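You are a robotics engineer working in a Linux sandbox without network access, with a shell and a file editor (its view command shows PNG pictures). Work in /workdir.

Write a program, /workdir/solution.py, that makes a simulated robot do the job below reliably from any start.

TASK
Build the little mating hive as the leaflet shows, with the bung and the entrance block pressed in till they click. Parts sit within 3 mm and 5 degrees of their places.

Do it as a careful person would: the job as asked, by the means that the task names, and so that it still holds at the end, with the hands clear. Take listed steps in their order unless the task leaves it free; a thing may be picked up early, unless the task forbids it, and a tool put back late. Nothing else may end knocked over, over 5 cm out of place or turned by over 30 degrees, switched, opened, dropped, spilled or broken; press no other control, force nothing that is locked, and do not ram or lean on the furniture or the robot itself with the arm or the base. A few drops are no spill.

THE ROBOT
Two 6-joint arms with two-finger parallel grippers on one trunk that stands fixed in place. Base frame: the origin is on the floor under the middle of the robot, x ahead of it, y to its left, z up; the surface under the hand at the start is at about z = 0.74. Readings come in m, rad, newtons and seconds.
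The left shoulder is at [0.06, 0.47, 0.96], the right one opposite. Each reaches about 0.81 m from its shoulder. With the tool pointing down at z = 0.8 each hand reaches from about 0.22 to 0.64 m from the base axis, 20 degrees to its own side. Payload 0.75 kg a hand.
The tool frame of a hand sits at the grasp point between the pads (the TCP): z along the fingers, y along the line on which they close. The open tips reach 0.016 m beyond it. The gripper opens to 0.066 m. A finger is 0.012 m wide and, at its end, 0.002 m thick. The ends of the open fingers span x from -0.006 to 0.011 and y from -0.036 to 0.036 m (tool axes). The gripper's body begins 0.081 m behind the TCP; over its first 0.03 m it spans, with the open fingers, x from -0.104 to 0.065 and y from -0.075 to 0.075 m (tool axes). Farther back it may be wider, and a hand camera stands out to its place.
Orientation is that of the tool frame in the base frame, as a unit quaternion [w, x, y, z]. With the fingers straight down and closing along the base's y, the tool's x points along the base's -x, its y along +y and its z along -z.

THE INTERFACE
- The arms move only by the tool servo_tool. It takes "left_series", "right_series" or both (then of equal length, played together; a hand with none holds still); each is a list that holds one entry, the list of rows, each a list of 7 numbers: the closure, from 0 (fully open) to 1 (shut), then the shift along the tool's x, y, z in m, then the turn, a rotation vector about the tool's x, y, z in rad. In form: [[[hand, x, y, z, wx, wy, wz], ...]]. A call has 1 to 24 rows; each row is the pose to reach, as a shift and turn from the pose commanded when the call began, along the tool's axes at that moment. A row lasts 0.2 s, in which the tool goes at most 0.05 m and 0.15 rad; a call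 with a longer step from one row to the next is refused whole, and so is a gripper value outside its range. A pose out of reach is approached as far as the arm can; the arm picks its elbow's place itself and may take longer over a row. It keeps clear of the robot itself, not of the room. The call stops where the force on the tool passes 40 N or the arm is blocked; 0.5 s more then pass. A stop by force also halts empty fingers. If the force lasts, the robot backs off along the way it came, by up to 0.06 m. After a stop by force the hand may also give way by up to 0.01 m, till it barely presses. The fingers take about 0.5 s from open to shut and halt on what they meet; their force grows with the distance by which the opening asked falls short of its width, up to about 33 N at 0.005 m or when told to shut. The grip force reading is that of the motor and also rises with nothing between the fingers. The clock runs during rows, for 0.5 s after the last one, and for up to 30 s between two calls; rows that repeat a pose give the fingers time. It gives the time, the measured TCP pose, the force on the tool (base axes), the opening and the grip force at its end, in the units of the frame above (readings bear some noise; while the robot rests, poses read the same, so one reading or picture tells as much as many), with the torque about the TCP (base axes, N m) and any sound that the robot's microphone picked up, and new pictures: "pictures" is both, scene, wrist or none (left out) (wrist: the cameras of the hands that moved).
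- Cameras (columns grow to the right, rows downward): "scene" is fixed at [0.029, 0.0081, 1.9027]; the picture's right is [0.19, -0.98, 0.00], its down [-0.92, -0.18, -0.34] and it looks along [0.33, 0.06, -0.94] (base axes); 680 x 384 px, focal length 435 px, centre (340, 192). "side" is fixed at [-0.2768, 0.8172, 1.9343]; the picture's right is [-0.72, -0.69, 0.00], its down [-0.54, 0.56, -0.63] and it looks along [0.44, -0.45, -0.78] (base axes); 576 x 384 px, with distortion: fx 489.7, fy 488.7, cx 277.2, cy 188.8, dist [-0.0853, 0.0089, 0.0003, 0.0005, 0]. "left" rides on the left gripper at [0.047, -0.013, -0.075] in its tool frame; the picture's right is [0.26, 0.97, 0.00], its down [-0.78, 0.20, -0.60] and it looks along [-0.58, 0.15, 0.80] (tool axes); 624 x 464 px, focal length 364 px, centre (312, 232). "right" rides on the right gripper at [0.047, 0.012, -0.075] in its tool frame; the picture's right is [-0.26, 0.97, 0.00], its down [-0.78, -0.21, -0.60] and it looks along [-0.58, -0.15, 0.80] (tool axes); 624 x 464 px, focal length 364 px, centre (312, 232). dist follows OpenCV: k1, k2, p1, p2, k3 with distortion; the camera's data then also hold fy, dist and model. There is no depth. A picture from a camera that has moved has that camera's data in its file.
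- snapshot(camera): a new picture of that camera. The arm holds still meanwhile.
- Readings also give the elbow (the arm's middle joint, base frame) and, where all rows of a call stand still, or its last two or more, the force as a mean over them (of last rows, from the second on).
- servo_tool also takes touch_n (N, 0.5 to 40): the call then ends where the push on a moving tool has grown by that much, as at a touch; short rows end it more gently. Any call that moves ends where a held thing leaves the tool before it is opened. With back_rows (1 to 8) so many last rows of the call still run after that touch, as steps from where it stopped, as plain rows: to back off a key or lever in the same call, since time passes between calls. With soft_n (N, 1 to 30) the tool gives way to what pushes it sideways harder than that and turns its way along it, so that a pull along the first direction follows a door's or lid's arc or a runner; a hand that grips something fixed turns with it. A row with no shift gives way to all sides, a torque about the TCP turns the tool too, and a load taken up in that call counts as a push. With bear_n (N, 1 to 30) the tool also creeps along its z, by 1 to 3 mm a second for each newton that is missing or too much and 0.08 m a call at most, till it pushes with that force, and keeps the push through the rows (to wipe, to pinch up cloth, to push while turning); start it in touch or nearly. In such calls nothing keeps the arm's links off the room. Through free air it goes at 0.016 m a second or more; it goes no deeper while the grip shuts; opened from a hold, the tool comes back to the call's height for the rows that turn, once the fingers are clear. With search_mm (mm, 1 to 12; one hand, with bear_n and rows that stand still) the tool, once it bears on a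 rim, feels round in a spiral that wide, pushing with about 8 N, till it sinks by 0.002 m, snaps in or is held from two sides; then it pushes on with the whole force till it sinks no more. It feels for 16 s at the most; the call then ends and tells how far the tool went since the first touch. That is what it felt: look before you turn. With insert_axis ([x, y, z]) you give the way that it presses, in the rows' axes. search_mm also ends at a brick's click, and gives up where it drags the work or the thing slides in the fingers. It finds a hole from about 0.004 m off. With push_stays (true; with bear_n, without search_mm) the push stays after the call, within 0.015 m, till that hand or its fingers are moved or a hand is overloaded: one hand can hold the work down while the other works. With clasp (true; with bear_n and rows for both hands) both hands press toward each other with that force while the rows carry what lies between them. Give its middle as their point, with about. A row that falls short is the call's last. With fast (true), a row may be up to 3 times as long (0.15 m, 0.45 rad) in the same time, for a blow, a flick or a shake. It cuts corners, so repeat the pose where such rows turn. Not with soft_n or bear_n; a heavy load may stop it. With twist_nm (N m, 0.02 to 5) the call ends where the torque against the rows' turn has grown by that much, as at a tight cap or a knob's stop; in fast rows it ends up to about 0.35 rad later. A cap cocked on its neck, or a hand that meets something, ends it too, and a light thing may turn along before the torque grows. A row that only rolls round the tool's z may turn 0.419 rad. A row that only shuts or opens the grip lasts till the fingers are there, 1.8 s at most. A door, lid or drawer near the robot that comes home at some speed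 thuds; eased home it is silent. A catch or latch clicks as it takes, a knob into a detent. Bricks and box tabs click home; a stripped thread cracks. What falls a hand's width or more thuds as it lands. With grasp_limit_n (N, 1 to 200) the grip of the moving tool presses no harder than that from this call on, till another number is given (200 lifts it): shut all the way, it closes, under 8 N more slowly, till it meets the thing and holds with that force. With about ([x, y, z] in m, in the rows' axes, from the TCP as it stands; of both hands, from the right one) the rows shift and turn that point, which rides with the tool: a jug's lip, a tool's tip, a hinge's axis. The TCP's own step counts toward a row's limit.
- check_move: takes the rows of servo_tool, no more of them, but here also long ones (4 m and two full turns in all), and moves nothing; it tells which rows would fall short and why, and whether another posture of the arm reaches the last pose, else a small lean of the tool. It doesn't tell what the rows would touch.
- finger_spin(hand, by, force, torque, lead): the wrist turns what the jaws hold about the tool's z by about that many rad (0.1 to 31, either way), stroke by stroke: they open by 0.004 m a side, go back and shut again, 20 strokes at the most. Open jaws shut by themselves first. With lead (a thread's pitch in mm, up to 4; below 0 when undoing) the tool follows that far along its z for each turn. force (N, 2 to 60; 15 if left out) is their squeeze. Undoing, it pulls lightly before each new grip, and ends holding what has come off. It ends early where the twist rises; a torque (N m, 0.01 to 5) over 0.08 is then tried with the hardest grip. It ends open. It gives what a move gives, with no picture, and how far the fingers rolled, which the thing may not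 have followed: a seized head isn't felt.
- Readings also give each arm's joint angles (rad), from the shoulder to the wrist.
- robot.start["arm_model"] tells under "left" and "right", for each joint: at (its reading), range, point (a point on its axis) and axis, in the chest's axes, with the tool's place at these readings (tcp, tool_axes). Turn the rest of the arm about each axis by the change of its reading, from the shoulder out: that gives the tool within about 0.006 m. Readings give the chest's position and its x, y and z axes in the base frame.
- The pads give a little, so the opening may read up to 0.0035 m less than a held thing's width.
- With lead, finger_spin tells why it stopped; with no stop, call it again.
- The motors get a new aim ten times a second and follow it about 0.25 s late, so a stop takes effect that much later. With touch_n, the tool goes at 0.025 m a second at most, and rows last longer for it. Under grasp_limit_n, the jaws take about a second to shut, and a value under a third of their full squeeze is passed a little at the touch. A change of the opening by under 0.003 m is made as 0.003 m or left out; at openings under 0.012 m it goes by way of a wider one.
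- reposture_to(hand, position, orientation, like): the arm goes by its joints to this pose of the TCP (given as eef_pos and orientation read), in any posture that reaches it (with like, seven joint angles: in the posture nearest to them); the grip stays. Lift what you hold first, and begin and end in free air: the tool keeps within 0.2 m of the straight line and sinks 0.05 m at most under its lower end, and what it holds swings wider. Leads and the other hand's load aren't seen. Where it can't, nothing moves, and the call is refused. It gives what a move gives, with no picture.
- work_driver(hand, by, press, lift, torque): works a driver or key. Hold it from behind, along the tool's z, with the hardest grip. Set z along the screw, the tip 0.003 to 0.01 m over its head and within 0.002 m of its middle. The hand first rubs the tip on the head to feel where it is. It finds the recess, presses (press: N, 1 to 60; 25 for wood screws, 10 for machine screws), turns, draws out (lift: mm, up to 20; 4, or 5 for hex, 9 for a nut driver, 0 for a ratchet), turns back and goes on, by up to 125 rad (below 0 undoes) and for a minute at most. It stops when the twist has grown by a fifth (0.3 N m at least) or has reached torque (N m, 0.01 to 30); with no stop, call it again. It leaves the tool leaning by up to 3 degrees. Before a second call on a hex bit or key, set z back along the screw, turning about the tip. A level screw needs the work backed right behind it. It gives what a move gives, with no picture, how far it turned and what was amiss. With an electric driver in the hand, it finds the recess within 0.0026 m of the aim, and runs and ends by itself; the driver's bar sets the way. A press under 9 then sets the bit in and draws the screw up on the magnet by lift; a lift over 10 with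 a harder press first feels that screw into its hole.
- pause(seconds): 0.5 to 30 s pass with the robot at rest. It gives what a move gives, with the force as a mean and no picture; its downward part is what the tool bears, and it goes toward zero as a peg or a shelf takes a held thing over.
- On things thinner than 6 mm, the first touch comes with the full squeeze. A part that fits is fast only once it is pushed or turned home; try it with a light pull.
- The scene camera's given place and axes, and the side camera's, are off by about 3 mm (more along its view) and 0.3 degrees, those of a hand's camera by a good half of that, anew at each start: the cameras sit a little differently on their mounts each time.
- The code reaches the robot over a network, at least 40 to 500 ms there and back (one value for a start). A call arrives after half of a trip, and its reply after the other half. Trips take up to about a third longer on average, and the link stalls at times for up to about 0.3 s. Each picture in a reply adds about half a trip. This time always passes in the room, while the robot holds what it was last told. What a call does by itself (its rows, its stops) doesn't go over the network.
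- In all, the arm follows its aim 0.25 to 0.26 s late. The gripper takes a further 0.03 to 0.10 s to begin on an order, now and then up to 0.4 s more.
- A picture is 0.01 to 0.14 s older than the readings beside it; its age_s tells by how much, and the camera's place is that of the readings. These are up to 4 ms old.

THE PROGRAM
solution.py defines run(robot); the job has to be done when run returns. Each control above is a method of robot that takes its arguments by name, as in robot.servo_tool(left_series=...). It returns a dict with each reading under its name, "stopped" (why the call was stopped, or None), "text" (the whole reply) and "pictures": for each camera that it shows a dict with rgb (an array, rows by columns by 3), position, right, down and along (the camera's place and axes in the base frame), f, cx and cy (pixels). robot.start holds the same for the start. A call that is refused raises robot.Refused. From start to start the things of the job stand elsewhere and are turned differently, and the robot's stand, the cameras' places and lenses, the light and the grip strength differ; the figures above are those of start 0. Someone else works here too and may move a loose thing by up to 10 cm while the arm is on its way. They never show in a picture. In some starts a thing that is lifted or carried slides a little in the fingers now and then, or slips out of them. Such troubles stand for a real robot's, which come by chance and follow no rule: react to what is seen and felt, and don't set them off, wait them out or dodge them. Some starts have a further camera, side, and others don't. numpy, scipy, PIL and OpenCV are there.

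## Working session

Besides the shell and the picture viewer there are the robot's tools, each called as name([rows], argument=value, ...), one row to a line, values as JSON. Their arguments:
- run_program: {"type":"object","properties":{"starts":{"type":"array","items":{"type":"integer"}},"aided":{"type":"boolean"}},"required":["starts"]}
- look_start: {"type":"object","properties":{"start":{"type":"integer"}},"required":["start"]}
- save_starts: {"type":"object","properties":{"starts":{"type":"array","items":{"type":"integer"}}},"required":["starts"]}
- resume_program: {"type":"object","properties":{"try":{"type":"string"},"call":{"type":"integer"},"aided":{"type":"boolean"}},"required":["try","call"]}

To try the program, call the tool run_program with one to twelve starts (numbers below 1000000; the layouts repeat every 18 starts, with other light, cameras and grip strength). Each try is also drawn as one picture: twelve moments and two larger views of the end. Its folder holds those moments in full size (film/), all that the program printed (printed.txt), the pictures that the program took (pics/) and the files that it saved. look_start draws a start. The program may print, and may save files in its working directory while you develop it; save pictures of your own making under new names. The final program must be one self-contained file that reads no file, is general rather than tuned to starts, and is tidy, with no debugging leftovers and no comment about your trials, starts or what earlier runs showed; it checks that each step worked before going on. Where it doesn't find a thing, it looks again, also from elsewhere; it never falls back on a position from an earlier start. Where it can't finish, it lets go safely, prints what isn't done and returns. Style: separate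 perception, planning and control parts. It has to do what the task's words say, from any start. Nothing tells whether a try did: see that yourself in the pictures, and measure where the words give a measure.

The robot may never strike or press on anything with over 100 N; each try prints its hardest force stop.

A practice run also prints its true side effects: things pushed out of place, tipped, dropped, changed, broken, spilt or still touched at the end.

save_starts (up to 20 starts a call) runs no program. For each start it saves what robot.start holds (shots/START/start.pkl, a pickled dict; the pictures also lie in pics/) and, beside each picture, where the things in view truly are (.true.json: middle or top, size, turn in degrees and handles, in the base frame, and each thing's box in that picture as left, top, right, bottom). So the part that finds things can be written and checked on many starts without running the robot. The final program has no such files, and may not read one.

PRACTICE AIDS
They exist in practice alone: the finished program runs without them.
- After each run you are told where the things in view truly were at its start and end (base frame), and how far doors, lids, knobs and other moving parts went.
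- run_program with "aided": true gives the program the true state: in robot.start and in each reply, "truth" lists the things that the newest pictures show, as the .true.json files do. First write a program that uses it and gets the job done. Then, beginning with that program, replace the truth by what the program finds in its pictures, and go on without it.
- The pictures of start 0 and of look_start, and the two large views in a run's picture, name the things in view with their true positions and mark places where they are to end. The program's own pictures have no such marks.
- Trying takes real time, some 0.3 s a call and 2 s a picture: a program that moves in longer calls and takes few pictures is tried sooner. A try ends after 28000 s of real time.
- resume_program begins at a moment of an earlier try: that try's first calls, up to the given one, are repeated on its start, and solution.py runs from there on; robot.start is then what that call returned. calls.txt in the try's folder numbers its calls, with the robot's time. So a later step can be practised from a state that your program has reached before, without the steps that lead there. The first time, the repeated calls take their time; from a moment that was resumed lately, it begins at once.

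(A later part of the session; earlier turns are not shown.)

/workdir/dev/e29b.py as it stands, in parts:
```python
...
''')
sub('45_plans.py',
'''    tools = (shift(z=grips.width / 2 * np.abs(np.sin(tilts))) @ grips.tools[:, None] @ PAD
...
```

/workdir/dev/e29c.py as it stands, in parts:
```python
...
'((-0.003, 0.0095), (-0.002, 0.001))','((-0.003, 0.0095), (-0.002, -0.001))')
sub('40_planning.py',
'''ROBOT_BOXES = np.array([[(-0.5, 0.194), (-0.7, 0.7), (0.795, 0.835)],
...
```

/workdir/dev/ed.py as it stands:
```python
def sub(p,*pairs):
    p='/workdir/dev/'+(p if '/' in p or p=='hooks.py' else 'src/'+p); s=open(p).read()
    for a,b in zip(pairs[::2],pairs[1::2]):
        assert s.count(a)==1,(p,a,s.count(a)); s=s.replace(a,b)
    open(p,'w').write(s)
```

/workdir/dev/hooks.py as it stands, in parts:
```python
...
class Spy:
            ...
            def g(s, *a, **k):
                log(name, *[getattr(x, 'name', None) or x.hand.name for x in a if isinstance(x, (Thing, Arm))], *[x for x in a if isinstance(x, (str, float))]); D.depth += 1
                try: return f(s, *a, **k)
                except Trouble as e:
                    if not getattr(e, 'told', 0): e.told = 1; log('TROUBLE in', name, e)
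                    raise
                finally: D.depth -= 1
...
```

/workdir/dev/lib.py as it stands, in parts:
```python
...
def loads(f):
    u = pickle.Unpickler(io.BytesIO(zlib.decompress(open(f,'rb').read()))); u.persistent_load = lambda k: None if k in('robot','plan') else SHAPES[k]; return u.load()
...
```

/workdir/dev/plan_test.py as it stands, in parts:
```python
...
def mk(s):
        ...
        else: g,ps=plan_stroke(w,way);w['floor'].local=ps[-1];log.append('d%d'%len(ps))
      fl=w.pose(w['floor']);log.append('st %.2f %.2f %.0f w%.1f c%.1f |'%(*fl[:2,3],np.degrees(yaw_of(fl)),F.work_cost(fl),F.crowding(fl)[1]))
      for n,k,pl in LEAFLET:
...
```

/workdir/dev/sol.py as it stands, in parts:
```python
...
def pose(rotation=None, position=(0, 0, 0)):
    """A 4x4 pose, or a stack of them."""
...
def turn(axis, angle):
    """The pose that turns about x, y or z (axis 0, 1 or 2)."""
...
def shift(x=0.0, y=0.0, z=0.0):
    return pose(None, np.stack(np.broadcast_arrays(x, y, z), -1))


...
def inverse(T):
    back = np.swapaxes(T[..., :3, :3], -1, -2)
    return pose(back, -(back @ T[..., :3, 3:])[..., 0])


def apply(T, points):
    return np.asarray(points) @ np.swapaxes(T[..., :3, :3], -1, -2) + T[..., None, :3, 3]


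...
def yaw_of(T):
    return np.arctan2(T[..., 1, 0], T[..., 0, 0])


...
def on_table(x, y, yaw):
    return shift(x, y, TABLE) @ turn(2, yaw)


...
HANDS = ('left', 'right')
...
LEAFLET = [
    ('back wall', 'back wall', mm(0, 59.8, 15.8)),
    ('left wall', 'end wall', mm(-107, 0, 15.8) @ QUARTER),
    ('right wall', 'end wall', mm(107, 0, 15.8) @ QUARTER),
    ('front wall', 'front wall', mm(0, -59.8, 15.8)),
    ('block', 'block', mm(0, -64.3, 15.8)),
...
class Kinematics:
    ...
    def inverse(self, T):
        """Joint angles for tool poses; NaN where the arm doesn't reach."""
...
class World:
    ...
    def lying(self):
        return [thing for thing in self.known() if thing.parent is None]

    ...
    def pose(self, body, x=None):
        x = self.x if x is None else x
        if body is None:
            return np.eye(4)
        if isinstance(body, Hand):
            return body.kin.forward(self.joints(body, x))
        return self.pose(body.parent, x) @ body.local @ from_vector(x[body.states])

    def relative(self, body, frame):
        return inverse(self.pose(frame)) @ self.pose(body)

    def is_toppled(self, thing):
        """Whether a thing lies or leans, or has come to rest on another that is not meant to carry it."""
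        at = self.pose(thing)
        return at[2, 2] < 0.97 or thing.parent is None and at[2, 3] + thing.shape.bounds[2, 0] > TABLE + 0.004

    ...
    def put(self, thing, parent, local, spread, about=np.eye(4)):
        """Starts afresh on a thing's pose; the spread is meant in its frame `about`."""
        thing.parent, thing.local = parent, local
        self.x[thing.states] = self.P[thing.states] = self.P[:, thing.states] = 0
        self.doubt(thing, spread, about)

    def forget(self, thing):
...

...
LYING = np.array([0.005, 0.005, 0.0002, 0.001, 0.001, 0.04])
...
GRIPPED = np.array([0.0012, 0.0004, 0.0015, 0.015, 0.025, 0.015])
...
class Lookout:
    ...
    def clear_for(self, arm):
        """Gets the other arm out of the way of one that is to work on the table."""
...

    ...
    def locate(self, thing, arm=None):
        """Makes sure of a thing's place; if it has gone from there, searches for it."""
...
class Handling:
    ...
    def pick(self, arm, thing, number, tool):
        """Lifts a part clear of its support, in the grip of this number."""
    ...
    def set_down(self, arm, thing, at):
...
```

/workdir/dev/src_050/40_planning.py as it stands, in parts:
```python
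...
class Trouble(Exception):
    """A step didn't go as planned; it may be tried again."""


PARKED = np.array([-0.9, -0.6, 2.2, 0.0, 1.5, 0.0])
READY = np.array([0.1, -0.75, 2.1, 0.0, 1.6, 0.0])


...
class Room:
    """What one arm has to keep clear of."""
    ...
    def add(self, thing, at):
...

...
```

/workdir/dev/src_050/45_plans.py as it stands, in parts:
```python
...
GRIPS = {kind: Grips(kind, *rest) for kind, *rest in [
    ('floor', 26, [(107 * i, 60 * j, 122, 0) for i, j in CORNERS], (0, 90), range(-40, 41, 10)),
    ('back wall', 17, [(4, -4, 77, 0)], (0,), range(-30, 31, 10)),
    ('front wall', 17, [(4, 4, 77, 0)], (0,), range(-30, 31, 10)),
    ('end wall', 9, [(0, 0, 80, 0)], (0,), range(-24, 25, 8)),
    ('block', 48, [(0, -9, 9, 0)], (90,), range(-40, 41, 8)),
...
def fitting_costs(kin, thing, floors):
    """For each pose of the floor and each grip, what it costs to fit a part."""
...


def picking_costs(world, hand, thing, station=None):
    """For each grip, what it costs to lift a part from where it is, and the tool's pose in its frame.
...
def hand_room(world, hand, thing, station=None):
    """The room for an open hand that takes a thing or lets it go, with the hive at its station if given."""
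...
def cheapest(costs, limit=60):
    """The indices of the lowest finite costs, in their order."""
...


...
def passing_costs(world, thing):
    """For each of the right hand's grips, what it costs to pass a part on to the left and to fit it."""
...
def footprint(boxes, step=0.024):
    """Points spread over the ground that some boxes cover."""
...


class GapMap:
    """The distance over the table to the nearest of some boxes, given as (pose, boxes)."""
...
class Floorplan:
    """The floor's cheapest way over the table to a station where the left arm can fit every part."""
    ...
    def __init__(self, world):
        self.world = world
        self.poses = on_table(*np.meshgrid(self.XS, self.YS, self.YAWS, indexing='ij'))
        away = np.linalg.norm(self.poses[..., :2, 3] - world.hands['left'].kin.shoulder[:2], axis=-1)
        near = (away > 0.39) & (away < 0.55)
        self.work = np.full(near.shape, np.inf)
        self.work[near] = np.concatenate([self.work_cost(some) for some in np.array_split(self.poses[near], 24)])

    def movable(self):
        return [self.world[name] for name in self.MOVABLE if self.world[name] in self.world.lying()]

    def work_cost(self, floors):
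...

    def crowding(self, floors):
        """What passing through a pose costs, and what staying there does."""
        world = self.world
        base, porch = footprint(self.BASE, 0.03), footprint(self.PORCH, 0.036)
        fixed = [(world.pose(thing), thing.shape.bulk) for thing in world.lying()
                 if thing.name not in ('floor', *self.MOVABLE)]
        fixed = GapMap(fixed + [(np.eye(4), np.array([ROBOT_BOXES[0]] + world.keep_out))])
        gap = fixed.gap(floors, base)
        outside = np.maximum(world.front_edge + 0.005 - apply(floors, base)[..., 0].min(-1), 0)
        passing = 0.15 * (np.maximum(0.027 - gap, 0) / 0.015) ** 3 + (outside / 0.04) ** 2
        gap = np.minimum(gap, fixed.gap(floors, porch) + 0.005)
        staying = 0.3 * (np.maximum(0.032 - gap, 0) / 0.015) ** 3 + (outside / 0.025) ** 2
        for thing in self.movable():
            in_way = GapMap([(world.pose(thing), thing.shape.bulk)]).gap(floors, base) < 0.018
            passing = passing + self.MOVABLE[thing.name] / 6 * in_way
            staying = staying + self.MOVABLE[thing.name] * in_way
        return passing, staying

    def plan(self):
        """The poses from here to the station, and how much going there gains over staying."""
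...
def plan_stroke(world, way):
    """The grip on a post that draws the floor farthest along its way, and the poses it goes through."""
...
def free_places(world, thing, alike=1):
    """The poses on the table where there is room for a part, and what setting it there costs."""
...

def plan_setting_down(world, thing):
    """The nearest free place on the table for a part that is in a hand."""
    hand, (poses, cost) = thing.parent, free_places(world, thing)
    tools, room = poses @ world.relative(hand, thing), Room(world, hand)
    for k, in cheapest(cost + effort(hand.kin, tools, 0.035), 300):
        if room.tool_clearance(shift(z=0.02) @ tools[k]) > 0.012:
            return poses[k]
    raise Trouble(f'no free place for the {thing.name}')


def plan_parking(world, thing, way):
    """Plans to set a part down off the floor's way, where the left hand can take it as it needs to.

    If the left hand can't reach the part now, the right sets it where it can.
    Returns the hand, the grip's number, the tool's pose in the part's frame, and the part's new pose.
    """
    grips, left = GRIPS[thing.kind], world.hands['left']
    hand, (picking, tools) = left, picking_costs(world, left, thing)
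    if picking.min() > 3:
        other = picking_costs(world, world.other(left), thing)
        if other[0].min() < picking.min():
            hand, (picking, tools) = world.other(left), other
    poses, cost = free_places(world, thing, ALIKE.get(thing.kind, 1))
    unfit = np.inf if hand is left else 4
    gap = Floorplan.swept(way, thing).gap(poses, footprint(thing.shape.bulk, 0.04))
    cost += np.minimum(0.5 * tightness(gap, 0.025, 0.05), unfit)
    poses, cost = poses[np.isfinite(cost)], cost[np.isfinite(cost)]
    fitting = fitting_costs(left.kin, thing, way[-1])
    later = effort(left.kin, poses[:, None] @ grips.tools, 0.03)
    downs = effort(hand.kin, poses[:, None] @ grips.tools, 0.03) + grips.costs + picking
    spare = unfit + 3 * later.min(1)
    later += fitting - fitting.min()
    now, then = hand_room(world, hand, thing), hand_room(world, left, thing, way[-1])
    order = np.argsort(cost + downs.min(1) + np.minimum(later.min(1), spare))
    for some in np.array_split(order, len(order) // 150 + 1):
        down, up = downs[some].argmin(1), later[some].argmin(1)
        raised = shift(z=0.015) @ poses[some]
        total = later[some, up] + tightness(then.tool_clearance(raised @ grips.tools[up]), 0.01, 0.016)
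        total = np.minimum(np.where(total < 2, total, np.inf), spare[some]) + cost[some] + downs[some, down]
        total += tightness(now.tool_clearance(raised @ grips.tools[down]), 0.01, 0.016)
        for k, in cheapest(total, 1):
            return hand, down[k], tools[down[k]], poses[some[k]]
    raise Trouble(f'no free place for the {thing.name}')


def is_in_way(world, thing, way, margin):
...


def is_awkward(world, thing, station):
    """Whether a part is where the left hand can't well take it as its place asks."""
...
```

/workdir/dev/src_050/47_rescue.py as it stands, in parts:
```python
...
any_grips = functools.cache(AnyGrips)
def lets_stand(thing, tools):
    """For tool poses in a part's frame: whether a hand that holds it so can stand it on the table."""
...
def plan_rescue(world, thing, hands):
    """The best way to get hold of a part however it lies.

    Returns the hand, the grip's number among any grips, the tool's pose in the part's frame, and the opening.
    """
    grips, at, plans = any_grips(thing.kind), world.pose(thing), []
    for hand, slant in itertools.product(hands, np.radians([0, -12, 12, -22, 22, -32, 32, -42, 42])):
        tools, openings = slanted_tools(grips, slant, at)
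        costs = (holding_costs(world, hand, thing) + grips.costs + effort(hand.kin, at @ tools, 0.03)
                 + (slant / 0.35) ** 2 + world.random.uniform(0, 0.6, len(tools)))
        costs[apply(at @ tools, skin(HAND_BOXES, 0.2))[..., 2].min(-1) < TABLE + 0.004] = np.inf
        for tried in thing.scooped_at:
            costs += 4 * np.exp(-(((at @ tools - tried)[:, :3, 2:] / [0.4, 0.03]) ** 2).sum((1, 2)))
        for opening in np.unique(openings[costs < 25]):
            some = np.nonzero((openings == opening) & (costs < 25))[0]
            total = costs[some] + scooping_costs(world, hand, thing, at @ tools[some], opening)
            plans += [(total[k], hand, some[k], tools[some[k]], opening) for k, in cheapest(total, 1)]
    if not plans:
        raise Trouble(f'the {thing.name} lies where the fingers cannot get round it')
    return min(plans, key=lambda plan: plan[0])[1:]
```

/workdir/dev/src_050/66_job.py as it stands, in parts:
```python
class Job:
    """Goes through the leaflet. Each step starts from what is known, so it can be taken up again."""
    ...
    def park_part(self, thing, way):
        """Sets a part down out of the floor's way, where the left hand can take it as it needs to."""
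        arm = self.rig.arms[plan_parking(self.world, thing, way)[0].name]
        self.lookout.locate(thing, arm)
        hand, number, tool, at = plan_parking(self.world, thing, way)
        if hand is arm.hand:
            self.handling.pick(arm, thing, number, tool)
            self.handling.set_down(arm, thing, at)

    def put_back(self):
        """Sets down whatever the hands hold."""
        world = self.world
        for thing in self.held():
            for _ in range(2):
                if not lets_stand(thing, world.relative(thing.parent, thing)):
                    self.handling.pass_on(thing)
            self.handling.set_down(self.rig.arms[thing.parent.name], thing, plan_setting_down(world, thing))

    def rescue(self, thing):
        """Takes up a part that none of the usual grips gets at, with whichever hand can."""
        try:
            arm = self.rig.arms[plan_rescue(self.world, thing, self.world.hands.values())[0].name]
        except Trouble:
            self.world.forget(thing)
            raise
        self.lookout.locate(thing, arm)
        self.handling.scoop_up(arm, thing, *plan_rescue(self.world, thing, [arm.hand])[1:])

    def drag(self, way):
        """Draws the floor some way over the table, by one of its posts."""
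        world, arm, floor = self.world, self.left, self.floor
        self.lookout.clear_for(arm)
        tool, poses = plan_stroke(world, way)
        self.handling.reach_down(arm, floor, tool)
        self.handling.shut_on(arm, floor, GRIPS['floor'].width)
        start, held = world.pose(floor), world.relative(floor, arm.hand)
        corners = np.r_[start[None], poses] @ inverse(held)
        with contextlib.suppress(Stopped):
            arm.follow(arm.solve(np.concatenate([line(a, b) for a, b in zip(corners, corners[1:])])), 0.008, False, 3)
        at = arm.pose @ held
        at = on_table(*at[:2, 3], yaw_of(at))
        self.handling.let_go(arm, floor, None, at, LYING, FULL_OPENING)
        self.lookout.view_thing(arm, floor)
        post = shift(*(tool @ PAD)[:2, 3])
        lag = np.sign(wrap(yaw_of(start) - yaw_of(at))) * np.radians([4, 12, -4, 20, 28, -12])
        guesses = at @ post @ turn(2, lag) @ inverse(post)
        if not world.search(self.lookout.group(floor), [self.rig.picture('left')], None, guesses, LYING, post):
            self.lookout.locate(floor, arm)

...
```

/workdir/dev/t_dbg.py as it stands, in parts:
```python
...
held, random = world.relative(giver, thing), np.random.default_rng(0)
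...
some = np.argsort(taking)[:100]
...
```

```bash
cd /workdir/dev; cat > e_tmp.py <<'EOF'
from ed import sub
sub('40_planning.py', '''    """A step didn't go as planned; it may be tried again."""
''', '''    """A step didn't go as planned; it may be tried again."""


class HemmedIn(Trouble):
    """As things stand, there is no way to move a part."""
''')
sub('47_rescue.py', "raise Trouble(f'the {thing.name} lies where", "raise HemmedIn(f'the {thing.name} lies where")
sub('45_plans.py', '''        self.world = world
        self.poses = on_table(''', '''        self.world, self.hemmed_in = world, set()
        self.poses = on_table(''',
'''        return [self.world[name] for name in self.MOVABLE if self.world[name] in self.world.lying()]
''', '''        """The parts that can be cleared out of the floor's way."""
        things = (self.world[name] for name in self.MOVABLE)
        return [thing for thing in things if thing in self.world.lying() and thing not in self.hemmed_in]
''',
'''                 if thing.name not in ('floor', *self.MOVABLE)]''',
'''                 if thing not in (world['floor'], *self.movable())]''',
'''def plan_setting_down(world, thing):
    """The nearest free place on the table for a part that is in a hand."""
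    hand, (poses, cost) = thing.parent, free_places(world, thing)
''', '''def plan_setting_down(world, thing, way):
    """A place on the table for a part that is in a hand: one to park it in, or else the nearest that is free."""
    if thing.name in Floorplan.MOVABLE:
        with contextlib.suppress(HemmedIn):
            return plan_parking(world, thing.parent, thing, way)[-1]
    hand, (poses, cost) = thing.parent, free_places(world, thing)
''',
'''def plan_parking(world, thing, way):
    """Plans to set a part down off the floor's way, where the left hand can take it as it needs to.

    If the left hand can't reach the part now, the right sets it where it can.
    Returns the hand, the grip's number, the tool's pose in the part's frame, and the part's new pose.
    """
    grips, left = GRIPS[thing.kind], world.hands['left']
    hand, (picking, tools) = left, picking_costs(world, left, thing)
    if picking.min() > 3:
        other = picking_costs(world, world.other(left), thing)
        if other[0].min() < picking.min():
            hand, (picking, tools) = world.other(left), other
''', '''def lifting_hand(world, thing):
    """The left hand, unless it can hardly lift a part and the right one can do better."""
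    left, right = (picking_costs(world, world.hands[name], thing)[0].min() for name in HANDS)
    return world.hands['right' if left > 3 and right < left else 'left']


def plan_parking(world, hand, thing, way):
    """Plans for a hand to set a part down off the floor's way, where the left one can take it as it needs to.

    Returns the grip's number, the tool's pose in the part's frame, and the part's new pose.
    """
    grips, left = GRIPS[thing.kind], world.hands['left']
    if thing.parent is hand:
        holds = tools = world.relative(hand, thing)[None]
        holding, now = 0, Room(world, hand)
    else:
        picking, tools = picking_costs(world, hand, thing)
        holds, holding, now = grips.tools, grips.costs + picking, hand_room(world, hand, thing)
''',
'''    fitting = fitting_costs(left.kin, thing, way[-1])
    later =''', '''    fitting = np.minimum(fitting_costs(left.kin, thing, way[-1]), 50)
    later =''',
'''poses[:, None] @ grips.tools, 0.03) + grips.costs + picking
''', '''poses[:, None] @ holds, 0.03) + holding
''',
'''    now, then = hand_room(world, hand, thing), hand_room(world, left, thing, way[-1])
''', '''    then = hand_room(world, left, thing, way[-1])
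''',
'''raised @ grips.tools[down]), 0.01, 0.016)
        for k, in cheapest(total, 1):
            return hand, down[k], tools[down[k]], poses[some[k]]
    raise Trouble(f'no free place for the {thing.name}')
''', '''raised @ holds[down]), 0.01, 0.016)
        for k, in cheapest(total, 1):
            return down[k], tools[down[k]], poses[some[k]]
    raise HemmedIn(f'no place to park the {thing.name}')
''')
sub('66_job.py', '''        """Sets a part down out of the floor's way, where the left hand can take it as it needs to."""
        arm = self.rig.arms[plan_parking(self.world, thing, way)[0].name]
        self.lookout.locate(thing, arm)
        hand, number, tool, at = plan_parking(self.world, thing, way)
        if hand is arm.hand:
            self.handling.pick(arm, thing, number, tool)
            self.handling.set_down(arm, thing, at)

    def put_back(self):
        """Sets down whatever the hands hold."""
        world = self.world
''', '''        """Sets a part down out of the floor's way. If that can't be done, the floor has to go round it."""
        world, arm = self.world, self.rig.arms[lifting_hand(self.world, thing).name]
        self.lookout.locate(thing, arm)
        try:
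            if np.isfinite(picking_costs(world, arm.hand, thing)[0]).any():
                number, tool, at = plan_parking(world, arm.hand, thing, way)
                self.handling.pick(arm, thing, number, tool)
                self.handling.set_down(arm, thing, at)
            else:
                self.rescue(thing)
                self.put_back(way)
        except HemmedIn:
            self.plan.hemmed_in.add(thing)

    def put_back(self, way=None):
        """Sets down whatever the hands hold."""
        world = self.world
''',
'''            self.handling.set_down(self.rig.arms[thing.parent.name], thing, plan_setting_down(world, thing))
''', '''            at = plan_setting_down(world, thing, world.pose(self.floor)[None] if way is None else way)
            self.handling.set_down(self.rig.arms[thing.parent.name], thing, at)
''',
'''        except Trouble:
            self.world.forget(thing)
            raise
''', '''        except HemmedIn:
            if self.world.is_toppled(thing):
                self.world.forget(thing)
            raise
''',
'''        self.lookout.clear_for(arm)
        tool, poses = plan_stroke(world, way)
''', '''        self.lookout.clear_for(arm)
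        tool, poses = plan_stroke(world, way)
        self.plan.hemmed_in.clear()
''')
EOF
python e_tmp.py && ./build.sh && python lint.py | grep -v "no doc"; sed -n 120,200p hooks.py
cat > t_mc.py <<'EOF'
"""Kinematic Monte-Carlo of the whole plan with one loose thing moved."""
import sys,time
from plan_test import *
def jog(w, rng):
    for _ in range(200):
        name = rng.choice(['floor','block','bung','feeder','crown','roof','rack','holder'], p=[.26,.16,.14,.14,.14,.06,.05,.05])
        t = w[name]; old = t.local
        d = rng.uniform(.05,.1); a = rng.uniform(0, 2*np.pi)
        t.local = shift(d*np.cos(a), d*np.sin(a)) @ old @ turn(2, rng.uniform(-.25,.25))
        pts = footprint(t.shape.bulk, .012)
        gap = GapMap([(w.pose(o), o.shape.bulk) for o in w.lying() if o is not t] + [(np.eye(4), np.array(w.keep_out))]).gap(t.local, pts)
        P = apply(t.local, pts)
        if gap > .008 and P[:,0].min() > max(w.front_edge,.2) and P[:,1].max() < w.left_edge: return name
        t.local = old
def rescue(w, t, log):
    h,k,tool,op = plan_rescue(w, t, w.hands.values()); g = any_grips(t.kind)
    w.put(t, h, inverse(g.tools[k]), GRIPPED); log.append('RESC:%s%s(%d)' % (h.name[0], t.name[:2], lets_stand(t, g.tools[k])))
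def park(w, F, t, way, log):
    h = lifting_hand(w, t)
    try:
        if np.isfinite(picking_costs(w,h,t)[0]).any():
            at = plan_parking(w,h,t,way)[-1]; log.append(h.name[0]+':'+t.name[:2])
        else:
            rescue(w,t,log); at = plan_setting_down(w,t,way)
        w.put(t,None,at,LYING)
    except HemmedIn as e: F.hemmed_in.add(t); log.append('HEM:'+t.name[:2]+str(e)[:5])
F=None
for seed in range(int(sys.argv[1]), int(sys.argv[2])):
    rng=np.random.default_rng(seed); s=seed%18
    t0=time.time();w=mk(s);L,Rr=w.hands['left'],w.hands['right']
    if rng.random()<.4: w.left_edge=max(apply(w.pose(t),footprint(t.shape.bulk))[:,1].max() for t in w.lying())
    log=[jog(w,rng)]
    if F is None:F=Floorplan(w)
    F.world=w; F.hemmed_in=set()
    try:
      for it in range(16):
        way,gain=F.plan();arr=gain<.45
        if arr: way=w.pose(w['floor'])[None]
        iw=[t for t in F.movable() if is_in_way(w,t,way,0 if arr else .014) or not arr and is_awkward(w,t,way[-1])]
        if iw: park(w,F,iw[0],way,log)
        elif arr: break
        else: g,ps=plan_stroke(w,way);w['floor'].local=ps[-1];log.append('d%d'%len(ps));F.hemmed_in.clear()
      else: log.append('LOOP')
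      fl=w.pose(w['floor']);log.append('st %.2f %.2f %.0f w%.1f c%.1f |'%(*fl[:2,3],np.degrees(yaw_of(fl)),F.work_cost(fl),F.crowding(fl)[1]))
      for n,k,pl in LEAFLET:
        t=w[n]
        for _ in range(3):
            if t in F.movable() and is_awkward(w,t,fl): park(w,F,t,fl[None],log)
        onward={L:fitting_costs(L.kin,t,fl)}
        if k in Job.PASSED_ON: onward[Rr]=passing_costs(w,t)+.3*GRIPS[k].costs
        c=min((picking_costs(w,h,t)[0]+onward[h]).min() for h in onward)
        if c>6: log.append('%s=%.0f'%(n,c))
        if not np.isfinite(c): rescue(w,t,log)
        w.put(t,w['floor'],pl,LYING)
    except Trouble as e: log.append('XXX '+repr(e))
    print(seed,s,*log,'%.0fs'%(time.time()-t0),flush=True)
EOF
(timeout 560 python t_mc.py 0 36 > /tmp/mc0.txt 2>&1 & timeout 560 python t_mc.py 36 72 > /tmp/mc1.txt 2>&1; wait); cat /tmp/mc0.txt /tmp/mc1.txt | cut -c1-200
```

```text
unused arg backing force
Fitting.look = look
class Pk(pickle.Pickler):
    def persistent_id(s, o):
        if isinstance(o, Spy): return 'robot'
        if isinstance(o, Floorplan): return 'plan'
        if isinstance(o, Shape): return next(k for k, v in SHAPES.items() if v is o)
def dumps(o): b = io.BytesIO(); Pk(b).dump(o); return zlib.compress(b.getvalue())
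def loads(b, robot=None):
    u = pickle.Unpickler(io.BytesIO(zlib.decompress(b))); u.persistent_load = lambda k: robot if k == 'robot' else None if k == 'plan' else SHAPES[k]; return u.load()
def checkpoint(tag):
    open('ck%04d.pkl' % D.n, 'wb').write(dumps((D.n, D.job, tag))); log('CHECKPOINT', tag)
    pickle.dump(D.rec, open('rec.pkl', 'wb'))
_build = Job.build
def build(s, thing):
    checkpoint(thing.name); _build(s, thing)
    w = s.world; log('DONE', thing.name, to_vector(inverse(PLACES[thing.name]) @ w.relative(thing, s.floor))[:3] * 1e3, 'misfit %.2f' % misfit(thing, w.relative(thing, s.floor)), 'hive', where(w.pose(s.floor)),
        *(['feeder', w.relative(w['feeder'], s.floor)[:3, 3] * 1e3] if thing.name in ('excluder', 'frame 4') else []))
Job.build = build
_bring = Job.bring_floor
def bring(s): checkpoint('floor'); _bring(s); log('STATION', where(s.world.pose(s.floor)), '%.1f' % s.station_cost)
Job.bring_floor = bring
_recover = Job.recover
def recover(s, thoroughly): checkpoint('recover'); _recover(s, thoroughly)
Job.recover = recover
_press = PressFitting.press
def press(s, *a):
    n = len(D.rec); _press(s, *a); R = s.world.pose(s.floor)[:3, :3]
    log('press', ' | '.join('%s %s%s' % ((np.array(c['left_eef_pos']) - D.rec[n - 1]['left_eef_pos']) @ R @ s.WAY * 1e3 // .1 / 10, np.round([c['left_ft_force'] @ R @ s.WAY, c['right_ft_force'] @ R @ s.WAY]).astype(int), c.get('heard') or '') for c in D.rec[n:]))
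PressFitting.press = press
traced(Fitting, 'offer', 'release', 'turn_back'); traced(PressFitting, 'push_home'); traced(BlockFitting, 'set_brace', 'start_in')
def gdesc(thing, n):
    g = any_grips(thing.kind); p = g.tools[n] @ PAD; return 'no %d/%d pad %s z %s y %s w %.0f' % (n, len(g.usual.tools), np.round(p[:3, 3] * 1e3), np.round(p[:3, 2], 1), np.round(p[:3, 1], 1), g.widths[n] * 1e3)
_pr = plan_rescue
def plan_rescue(w, thing, hands):
    r = hand, n, tool, op = _pr(w, thing, hands); at = w.pose(thing) @ thing.shape.middle
    log('RESCUE', thing.name, 'mid', at[:3, 3] * 1e3, 'up', at[2, :3] * 100, hand.name, gdesc(thing, n), 'slant %.0f open %.0f' % (np.degrees(to_vector(inverse(any_grips(thing.kind).tools[n]) @ tool)[3]), op * 1e3)); return r
_pm = plan_meeting
def plan_meeting(w, thing):
    at, n = _pm(w, thing); log('MEET', gdesc(thing, n), 'at', at[:3, 3] * 1e3, 'up', at[2, :3] * 100); return at, n
_wh = is_well_held
def is_well_held(w, thing):
    r = _wh(w, thing); left = w.hands['left']
    if thing.parent is left:
        g, held, floor = GRIPS[thing.kind], w.relative(left, thing), w.pose(w['floor']); off = difference(held @ PAD, g.tools[g.nearest(held)] @ PAD)
        log('WELL' if r else 'NOT WELL', thing.name, 'off %.1f %.2f' % (np.linalg.norm(off[:3]) * 1e3, np.linalg.norm(off[3:])), 'gap %.1f' % (crowding_gaps(thing.name, held) * 1e3),
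            'cost %.1f' % (effort(left.kin, floor @ places_of(thing) @ held, GATES[thing.kind][0] + 0.02).min() - fitting_costs(left.kin, thing, floor).min()))
    return r
RESUME = None
_run = run
def run(robot):
    spy = Spy(robot)
    try:
        if RESUME:
            cks = [(*loads(base64.b64decode(b), spy), stop) for b, stop in RESUME]
            D.n, job, tag, STOP = min(cks, key=lambda c: sum(np.abs(h.q - np.delete(robot.start[n + '_joint angles'], 2)).sum() for n, h in c[1].world.hands.items()))
            for n, h in job.world.hands.items():
                if 'lens' not in vars(h): h.lens = Lens(robot.snapshot(camera=n)['pictures'][n])
            D.job = job; job.rig.read(robot.start); job.plan = Floorplan(job.world)
            if globals().get('PATCH'): PATCH(job)
            for t in job.world.things.values():
                for k, v in vars(Thing(t.name, t.kind, t.states)).items(): vars(t).setdefault(k, v)
                if isinstance(t.parent, Hand) and t.grip_width is None: t.grip_width = GRIPS[t.kind].width
            for a in job.rig.arms.values():
                if 'aim_known' not in vars(a): a.start_afresh()
            try:
                if tag == 'recover': job.recover(False)
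                if not job.station_cost and tag == 'floor' or not job.station_cost and tag == 'recover': job.attempt(job.bring_floor)
                for _ in range(17):
                    if job.to_do() and job.to_do()[0].name != STOP: job.attempt(job.build, job.to_do()[0])
            except Trouble as e: print('Stopping', e)
            job.finish()
        else:
            init = Job.__init__
            def grab(s, r): init(s, r); D.job = s
            Job.__init__ = grab; _run(spy)
    except Exception: log('CRASH', traceback.format_exc()); print(D.n, traceback.format_exc()[-400:])
    log('END cpu %.0f' % time.process_time(), [t.name for t in D.job.to_do()]); checkpoint('end')
0 0 block l:bl l:bu d8 st 0.40 0.20 -165 w0.8 c0.0 | 16s
1 1 bung l:fe l:fe RESC:lbl(1) l:bu d7 st 0.36 0.20 -180 w0.6 c0.0 | 12s
2 2 feeder HEM:feno pl l:bl HEM:buno pl d4 HEM:feno pl HEM:buno pl d4 l:fe l:bu d11 st 0.40 0.20 -180 w0.9 c0.0 | 6s
3 3 holder HEM:feno pl l:cr RESC:lbl(1) l:bl HEM:buno pl d4 HEM:feno pl HEM:buno pl d4 HEM:feno pl l:bu d6 l:fe d1 st 0.40 0.24 -180 w1.3 c0.0 | 14s
4 4 block l:fe l:bl l:bu d6 d3 st 0.44 0.20 -180 w2.1 c0.1 | 4s
5 5 crown l:fe l:bl l:bu d8 st 0.42 0.16 -165 w1.1 c0.0 | 3s
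6 6 holder l:fe l:bl l:bu d4 d4 d4 st 0.40 0.20 -180 w0.9 c0.0 | 4s
7 7 roof l:fe l:bl l:bu d7 st 0.40 0.16 -165 w0.9 c0.0 | 4s
8 8 bung l:fe l:bl d4 d4 d3 st 0.38 0.16 -180 w0.8 c0.2 | 4s
9 9 block l:fe l:bl l:bu d10 st 0.38 0.10 -180 w1.9 c0.3 | 3s
10 10 crown l:fe l:bl l:bu d8 d2 st 0.34 0.08 -180 w1.2 c0.1 | 4s
11 11 bung l:fe l:fe l:bl l:bu d4 d3 st 0.34 0.16 -180 w0.6 c0.1 | 4s
12 12 roof l:fe l:bl l:bu d5 d3 st 0.34 0.12 -180 w0.7 c0.0 | 4s
13 13 roof l:cr r:fe l:fe l:bl r:bu d4 d4 d6 st 0.42 0.14 -180 w2.9 c1.6 | 5s
14 14 bung l:fe l:bl l:bu d4 d4 d3 st 0.36 0.16 -165 w0.8 c0.0 | 5s
15 15 holder l:fe l:bl l:bu d4 d4 d1 st 0.36 0.08 -165 w1.9 c0.3 | 4s
16 16 bung r:fe l:fe l:bl l:bu d9 st 0.34 0.08 -180 w1.2 c0.2 | 4s
17 17 block l:bl l:bu d4 d3 st 0.34 0.16 -180 w0.6 c0.0 | 4s
18 0 floor l:bl HEM:buno pl HEM:feno pl d5 HEM:buthe b HEM:feno pl st 0.46 0.18 -165 w2.4 c4.1 | bung=inf XXX HemmedIn('the bung lies where the fingers cannot get round it') 42s
19 1 rack l:fe l:bl l:bu d7 st 0.36 0.20 -180 w0.6 c0.0 | 4s
20 2 bung HEM:feno pl l:bl HEM:buno pl d8 l:fe RESC:lbu(1) d2 st 0.40 0.20 -180 w0.9 c0.0 | 18s
21 3 holder l:fe l:bl l:bu d5 d4 st 0.38 0.22 -180 w0.8 c0.2 | 4s
22 4 floor HEM:feno pl l:bl l:bu d3 HEM:feno pl d10 l:fe st 0.44 0.24 -180 w2.4 c0.1 | 4s
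23 5 feeder l:cr l:fe l:bl d8 st 0.42 0.16 -165 w1.1 c0.0 | l:bu 4s
24 6 block l:fe HEM:blno pl l:bu d4 l:bl d4 d4 st 0.40 0.20 -180 w0.9 c0.0 | 5s
25 7 floor l:fe l:bl l:bu d5 st 0.40 0.16 -165 w0.9 c0.0 | 4s
26 8 floor l:fe l:bl l:bu d5 d4 d2 st 0.38 0.16 -180 w0.8 c0.2 | 5s
27 9 crown l:fe l:bl l:bu d10 st 0.38 0.10 -180 w1.9 c0.3 | 3s
28 10 roof l:fe l:bl l:bu d8 d2 st 0.34 0.10 -180 w0.9 c0.1 | 4s
29 11 roof l:fe l:fe l:bl l:bu d4 d3 st 0.34 0.16 -180 w0.6 c0.1 | 5s
30 12 bung l:fe l:bl l:bu d5 d3 st 0.34 0.12 -180 w0.7 c0.0 | 4s
31 13 block l:cr r:fe l:fe l:bl r:bu d4 d4 d6 st 0.42 0.14 -180 w2.9 c1.6 | 5s
32 14 feeder l:fe l:bl l:bu d4 d4 d3 st 0.38 0.18 -165 w0.7 c0.0 | 5s
33 15 feeder l:fe l:bl l:bu d4 d4 d1 st 0.36 0.08 -165 w1.9 c0.3 | 4s
34 16 roof r:fe l:cr HEM:blno pl HEM:crno pl l:bu d6 l:fe HEM:blthe b st 0.40 0.08 -165 w2.9 c5.7 | block=inf XXX HemmedIn('the block lies where the fingers cannot get round it') 39s
35 17 block l:bl l:bu d4 d3 st 0.34 0.16 -180 w0.6 c0.0 | 4s
36 0 bung l:bl HEM:buno pl l:fe HEM:blno pl d5 HEM:feno pl HEM:buno pl l:bl d8 st 0.38 0.24 -180 w1.2 c0.4 | l:bu 18s
37 1 feeder l:fe l:bl l:bu d7 st 0.36 0.20 -180 w0.6 c0.0 | 4s
38 2 floor l:fe l:bl l:bl l:bu d6 d3 st 0.40 0.20 -180 w0.9 c0.0 | 5s
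39 3 crown l:fe l:bl l:bu d7 d1 st 0.40 0.20 -165 w0.8 c0.1 | 4s
40 4 rack l:fe l:bl d6 d3 st 0.44 0.20 -180 w2.1 c0.1 | 4s
41 5 crown l:cr l:bl d8 st 0.42 0.16 -165 w1.1 c0.0 | l:bu 3s
42 6 holder l:fe l:bl l:bu d4 d4 d4 st 0.40 0.20 -180 w0.9 c0.0 | 4s
43 7 bung l:bl l:fe l:bu d7 st 0.40 0.16 -165 w0.9 c0.0 | 3s
44 8 crown l:fe l:bl l:bu l:bl d4 d4 d4 st 0.40 0.18 -165 w0.8 c0.1 | 5s
45 9 feeder l:fe l:bl l:bu d10 st 0.38 0.10 -180 w1.9 c0.3 | 3s
46 10 floor l:fe l:bl l:bu d5 d3 st 0.34 0.10 -180 w0.9 c0.1 | 4s
47 11 floor l:fe l:fe l:bl l:bu d6 d3 st 0.34 0.16 -180 w0.6 c0.1 | 5s
48 12 floor l:fe l:bl l:bu d7 d3 st 0.34 0.12 -180 w0.7 c0.0 | 4s
49 13 feeder HEM:crno pl r:fe HEM:feno pl RESC:lbl(1) l:bl r:bu HEM:buno pl d5 HEM:crno pl HEM:feno pl HEM:buno pl d4 HEM:crno pl HEM:feno pl st 0.40 0.08 -120 w6.6 c20.1 | back wall=inf RESC:lba(1) H
50 14 feeder l:fe l:bl l:bu d4 d4 d3 st 0.38 0.18 -165 w0.7 c0.0 | 4s
51 15 bung l:fe l:bl l:bu d4 d4 d1 st 0.36 0.08 -165 w1.9 c0.3 | 5s
52 16 feeder r:fe l:cr l:bl d11 st 0.36 0.18 -180 w0.6 c0.0 | 4s
53 17 crown l:bl l:bu d4 d3 st 0.34 0.16 -180 w0.6 c0.0 | 4s
54 0 bung l:bl HEM:buno pl HEM:blno pl d6 HEM:buno pl st 0.44 0.20 -165 w1.6 c1.6 | 5s
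55 1 roof l:fe l:bl l:bu d7 st 0.36 0.20 -180 w0.6 c0.0 | 4s
56 2 block l:fe l:bl l:bu d8 st 0.42 0.16 -165 w1.1 c0.0 | 4s
57 3 bung l:fe l:bl l:bu d7 d1 st 0.40 0.20 -165 w0.8 c0.1 | 4s
58 4 roof HEM:feno pl l:bl l:bu d3 l:fe l:fe d8 st 0.44 0.20 -180 w2.1 c0.1 | 5s
59 5 crown l:fe l:bl l:bu d8 st 0.42 0.12 -165 w1.9 c0.0 | back wall=9 4s
60 6 bung l:fe l:bl HEM:buno pl d4 HEM:buno pl d4 HEM:buno pl d4 r:bu d3 st 0.40 0.20 -180 w0.9 c0.0 | 6s
61 7 floor l:fe l:bl l:bu d7 st 0.40 0.16 -165 w0.9 c0.0 | 3s
62 8 crown l:fe l:bl l:bu d4 d4 d3 st 0.38 0.18 -180 w0.7 c0.2 | 5s
63 9 floor l:fe l:bl l:bu d8 st 0.38 0.10 -180 w1.9 c0.3 | 3s
64 10 bung l:fe l:bl d3 d8 st 0.34 0.10 -180 w0.9 c0.1 | 4s
65 11 bung l:fe l:fe l:bl l:bu d4 d3 st 0.34 0.16 -180 w0.6 c0.1 | 4s
66 12 roof l:fe l:bl l:bu d5 d3 st 0.34 0.12 -180 w0.7 c0.3 | 4s
67 13 bung l:cr r:fe l:fe l:bl d4 d4 d5 st 0.42 0.14 -180 w2.9 c1.6 | 5s
68 14 feeder l:bl d4 d4 d3 st 0.40 0.18 -165 w0.8 c0.1 | 4s
69 15 bung l:fe l:bl l:bu d4 d4 d1 st 0.36 0.08 -165 w1.9 c0.3 | 5s
70 16 block r:fe l:cr HEM:blno pl HEM:feno pl l:bu d6 l:fe l:bl HEM:buno pl d2 l:bu d1 st 0.36 0.12 -180 w0.9 c0.0 | 8s
71 17 bung l:bl HEM:buno pl d4 HEM:buno pl d3 st 0.34 0.16 -180 w0.6 c0.0 | l:bu 4s
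```

```bash
cd /workdir/dev; sed -n '/def table_edges/,/^def \|^class /p' src/35_survey.py | head -40; sed -n '/def first_survey/,/def glance/p' src/60_lookout.py; cat > t_le.py <<'EOF'
from lib import *
for r in sorted(glob.glob('/workdir/runs/0[2-5]*_start*')):
    n=int(os.path.basename(r)[:3])
    if n not in (27,28,29,30,32,48,51): continue
    cks=sorted(glob.glob(r+'/ck*.pkl'))
    try: w=loads(cks[0])[1].world
    except Exception as e: print(r,'x'); continue
    y=max(apply(w.pose(t),footprint(t.shape.bulk))[:,1].max() for t in w.lying())
    s=int(r.split('start')[1])
    print('%d:%d(%d) f%.2f l%.2f +%.2f'%(n,s,s%18,w.front_edge,w.left_edge,w.left_edge-y),end=' | ')
EOF
python t_le.py
```

```text
    def table_edges(self, near, left):
        """The table's front x and left y, looking outward from those that it is known to reach."""
        colours, seen = self._layer(0.0)
        unlike = np.linalg.norm(tones(colours) - tones(self.table), axis=2) + ~seen
        i, j = np.searchsorted(self.xs, near), np.searchsorted(self.ys, left)
        edges = []
        for lines in (unlike[i::-1, self.BORDER + 20:j], unlike[i:i + 70, j:].T):
            off = np.percentile(lines, 35, axis=1) > 0.24
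            edges.append(self.CELL * max(np.argmax(np.r_[off[:-2] & off[1:-1] & off[2:], True]) - 2, 0))
        return near - edges[0], left + edges[1]

    def likeness(self, shape, at):
        """How well the colours agree with a shape in some pose."""
        spots, materials = spots_from_above(shape, at)
        rows, columns = (np.abs(line - spots[:, k, None]).argmin(1) for k, line in enumerate((self.xs, self.ys)))
        return np.mean([self._map(z - TABLE, material)[i, j] if material in COLOURS else 0.5
                        for i, j, z, material in zip(rows, columns, spots[:, 2], materials)])

    def find(self, template, allowed):
        """The best score and pose for a template, its origin where `allowed(points)` says it may be."""
        places = np.stack(np.broadcast_arrays(self.xs[:, None], self.ys, TABLE), -1)[self.inner]
        free = allowed(places)
        if not free.any():
            return -np.inf, None
        left, top, columns, rows = cv2.boundingRect(free.astype('u1'))
        window = np.s_[top:top + rows, left:left + columns]
        places, barred = places[window], np.where(free[window], 0, -9).astype('f4')
        spots = [self._map(z, m) * np.float32(0.5 * w)
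                 for z, m, w in zip(template.spots[:, 2], template.materials, template.weights)]
        edges = [self._map(z) for z in template.edges[:, 2]]
        best, corner = (-np.inf, None), np.add((top, left), self.BORDER)
        for yaw in np.linspace(-np.pi, np.pi, int(max(1200 * template.radius, 48)), endpoint=False):
            cells = [np.round(apply(turn(2, yaw), points)[:, :2] / self.CELL).astype(int) + corner
                     for points in (template.spots, template.edges)]
            score = barred.copy()
            for values, (i, j) in zip(spots, cells[0]):
                score += values[i:i + rows, j:j + columns]
            a, b = np.nonzero(score > max(0.6 * score.max(), best[0] - 0.5))
            score = score[a, b]
            for values, (i, j), heading in zip(edges, cells[1], template.headings):
    def first_survey(self):
        world, unsure = self.world, []
        world.keep_out = [np.array([(0.2, 1), (-1, 1), (0, 0.9)])]
        self.park()
        survey = self.survey()
        for thing in world.known():
            world.forget(thing)
        for name in self.ORDER:
            thing = world[name]
            for part, (stand, slot) in SLOTS.items():
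                if stand == name:
                    world.put(world[part], thing, slot, SLOTTED)
            world.put(thing, None, np.eye(4), LYING)
            score, thing.local = self.detect(survey, thing)
            unsure += [thing] * bool(score < self.SURE or name == 'holder')
        x, y = world.pose(world['floor'])[:2, 3]
        world.keep_out = [np.array([(x + 0.175, 1.2), (y - 0.22, y + 0.22), (0, 1.1)])]
        self.calibrate(0)
        for thing in unsure:
            if not self.sight(thing):
                self.hunt(thing)
        points = np.concatenate([apply(world.pose(thing), thing.shape.skin) for thing in world.lying()])
        world.front_edge, world.left_edge = survey.table_edges(points[:, 0].min(), points[:, 1].max())

    def calibrate(self, share):
        """Has each free hand look at the floor from two places, to learn how far its arm is out of true."""
        floor = self.world['floor']
        for arm in reversed(self.free_arms()):
            self.world.mistrust(arm.hand, share)
            tried = []
            if not all(self.sight(floor, arm, tried) for _ in range(2)):
                self.world.mistrust(arm.hand, 0.7)
                self.hunt(floor)
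                raise Trouble(f'the {arm.hand.name} camera does not find the floor where it should be')

    def in_sight(self, thing, eye):
        """Whether the arms leave most of a thing open to view."""
        points = apply(self.world.pose(thing), thing.shape.skin)
        hidden = np.zeros(len(points), bool)
        for hand in self.world.hands.values():
            room = arm_boxes(hand, self.world.joints(hand), hand.opening)
            room += [(inverse(self.world.pose(held)), held.shape.bulk) for held in self.world.riders(hand)]
            for back, boxes in room:
                start = apply(back, [eye])[0]
                hidden |= crosses_boxes(start, apply(back, points) - start, boxes + [-0.01, 0.01])
        return hidden.mean() < 0.15

    def glance(self):
27:19(1) f0.19 l0.81 +0.19 | 27:21(3) f0.26 l0.80 +0.19 | 27:24(6) f0.26 l0.76 +0.18 | 27:30(12) f0.18 l0.64 +0.05 | 27:34(16) f0.21 l0.65 +0.20 | 27:35(17) f0.22 l0.70 +0.15 | 27:41(5) f0.27 l0.71 +0.24 | 27:49(13) f0.32 l0.67 +0.19 | 28:18(0) f0.25 l0.83 +0.19 | 28:19(1) f0.19 l0.81 +0.19 | 28:20(2) f0.26 l0.81 +0.21 | 28:21(3) f0.26 l0.80 +0.19 | 28:25(7) f0.26 l0.72 +0.17 | 28:28(10) f0.21 l0.66 +0.19 | 28:29(11) f0.21 l0.68 +0.09 | 28:41(5) f0.27 l0.71 +0.24 | 29:25(7) f0.26 l0.72 +0.17 | 29:29(11) f0.21 l0.68 +0.09 | 29:32(14) f0.22 l0.82 +0.21 | 29:36(0) f0.26 l0.81 +0.19 | 29:37(1) f0.19 l0.82 +0.21 | 29:38(2) f0.26 l0.81 +0.21 | 29:39(3) f0.26 l0.82 +0.20 | 29:41(5) f0.27 l0.71 +0.24 | 29:42(6) f0.27 l0.76 +0.18 | 29:44(8) f0.26 l0.77 +0.19 | 30:45(9) f0.27 l0.67 +0.15 | 30:46(10) f0.21 l0.66 +0.19 | 30:47(11) f0.21 l0.69 +0.10 | 30:48(12) f0.19 l0.77 +0.17 | 30:50(14) f0.21 l0.81 +0.19 | 30:51(15) f0.21 l0.67 +0.20 | 30:52(16) f0.22 l0.65 +0.22 | 30:53(17) f0.21 l0.70 +0.15 | 30:54(0) f0.24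 l0.82 +0.19 | 30:55(1) f0.20 l0.64 +0.04 | 30:56(2) f0.26 l0.72 +0.12 | 30:57(3) f0.27 l0.81 +0.19 | 32:58(4) f0.32 l0.79 +0.16 | 32:59(5) f0.27 l0.71 +0.24 | 32:60(6) f0.22 l0.71 +0.12 | 48:61(7) f0.26 l0.72 +0.18 | 48:62(8) f0.26 l0.76 +0.19 | 48:63(9) f0.27 l0.66 +0.16 | 48:64(10) f0.22 l0.66 +0.19 | 48:65(11) f0.21 l0.63 +0.04 | 48:66(12) f0.20 l0.68 +0.08 | 48:67(13) f0.31 l0.66 +0.19 | 48:68(14) f0.21 l0.80 +0.21 | 51:69(15) f0.21 l0.48 +0.00 | 51:70(16) f0.21 l0.67 +0.21 | 51:71(17) f0.22 l0.71 +0.15 | 51:72(0) f0.26 l0.82 +0.19 | 51:73(1) f0.18 l0.76 +0.16 | 51:74(2) f0.27 l0.82 +0.22 | 51:75(3) f0.26 l0.78 +0.16 | 51:76(4) f0.31 l0.82 +0.18 | 51:77(5) f0.26 l0.62 +0.14 | 51:78(6) f0.27 l0.76 +0.18 | 
```

```bash
cd /workdir/dev; python - <<'EOF'
from lib import *
ims=[]
for r in ('051_start69','030_start55','048_start65','030_start48','027_start30','051_start77'):
    fs=sorted(glob.glob('/workdir/runs/'+r+'/pics/*scene.png'))
    ims.append(cv2.imread(fs[1]))
    print(r, fs[1], ims[-1].shape)
H=max(i.shape[0] for i in ims);W=max(i.shape[1] for i in ims)
ims=[np.pad(i,[(0,H-i.shape[0]),(0,W-i.shape[1]),(0,0)]) for i in ims]
cv2.imwrite('/workdir/view/w.png',np.vstack([np.hstack(ims[k:k+2]) for k in (0,2,4)]))
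EOF
sed -n '/^class Survey/,/def table_edges/p' src/35_survey.py
```

```text
051_start69 /workdir/runs/051_start69/pics/010_scene.png (384, 680, 3)
030_start55 /workdir/runs/030_start55/pics/007_scene.png (384, 680, 3)
048_start65 /workdir/runs/048_start65/pics/009_scene.png (384, 680, 3)
030_start48 /workdir/runs/030_start48/pics/007_scene.png (384, 680, 3)
027_start30 /workdir/runs/027_start30/pics/007_scene.png (384, 680, 3)
051_start77 /workdir/runs/051_start77/pics/008_scene.png (384, 680, 3)
class Survey:
    """A picture laid out over the table's plan, to find things wherever they lie."""

    CELL, BORDER = 0.003, 56
    ZONE = np.array([(0.2, 0.74), (-0.46, 0.76)])

    def __init__(self, picture, camera):
        self.picture, self.camera = picture, camera
        self.xs, self.ys = (np.arange(low / self.CELL - self.BORDER, high / self.CELL + self.BORDER) * self.CELL
                            for low, high in self.ZONE)
        self.inner = (slice(self.BORDER, -self.BORDER),) * 2
        self.image = picture.rgb.astype('f4')
        coarser = self.CELL * picture.focal / (camera[2, 3] - TABLE)
        if coarser > 1.5:
            self.image = cv2.GaussianBlur(self.image, (0, 0), 0.4 * coarser)
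        self.maps = {}
        colours, seen = self._layer(0.0)
        middle = (slice(self.BORDER + 40, -self.BORDER - 10), slice(self.BORDER + 30, -self.BORDER - 50))
        self.table = np.median(colours[middle][seen[middle]] if seen[middle].any() else colours[0], axis=0)

    def _layer(self, height):
        grid = np.stack(np.broadcast_arrays(self.xs[:, None], self.ys, TABLE + height), -1)
        pixels = self.picture.project(self.camera, grid)[0].astype('f4')
        seen = ((pixels > 1) & (pixels < self.picture.size - 2)).all(-1)
        return cv2.remap(self.image, np.clip(pixels, -9, 9999), None, cv2.INTER_LINEAR), seen

    def _map(self, height, material=None):
        """How like a material each cell is; with none, its edge's doubled heading as a complex number."""
        key = round(height / 0.004), material
        if key not in self.maps:
            colours, seen = self._layer(0.004 * key[0])
            colours = tones(colours)
            if material:
                colour = tones((self.table + 10) * COLOURS[material] - 10)
                spread = 0.3 * ((colour - tones(self.table)) ** 2).sum() + 0.02
                values = np.exp(-((colours - colour) ** 2).sum(-1) / spread)
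            else:
                gx, gy = (cv2.Sobel(colours, -1, *order, scale=1 / 4) for order in ((0, 1), (1, 0)))
                values = ((gy - 1j * gx) ** 2).sum(-1) / ((gx ** 2 + gy ** 2).sum(-1) + 0.025)
            self.maps[key] = values * seen
        return self.maps[key]

    def table_edges(self, near, left):
```

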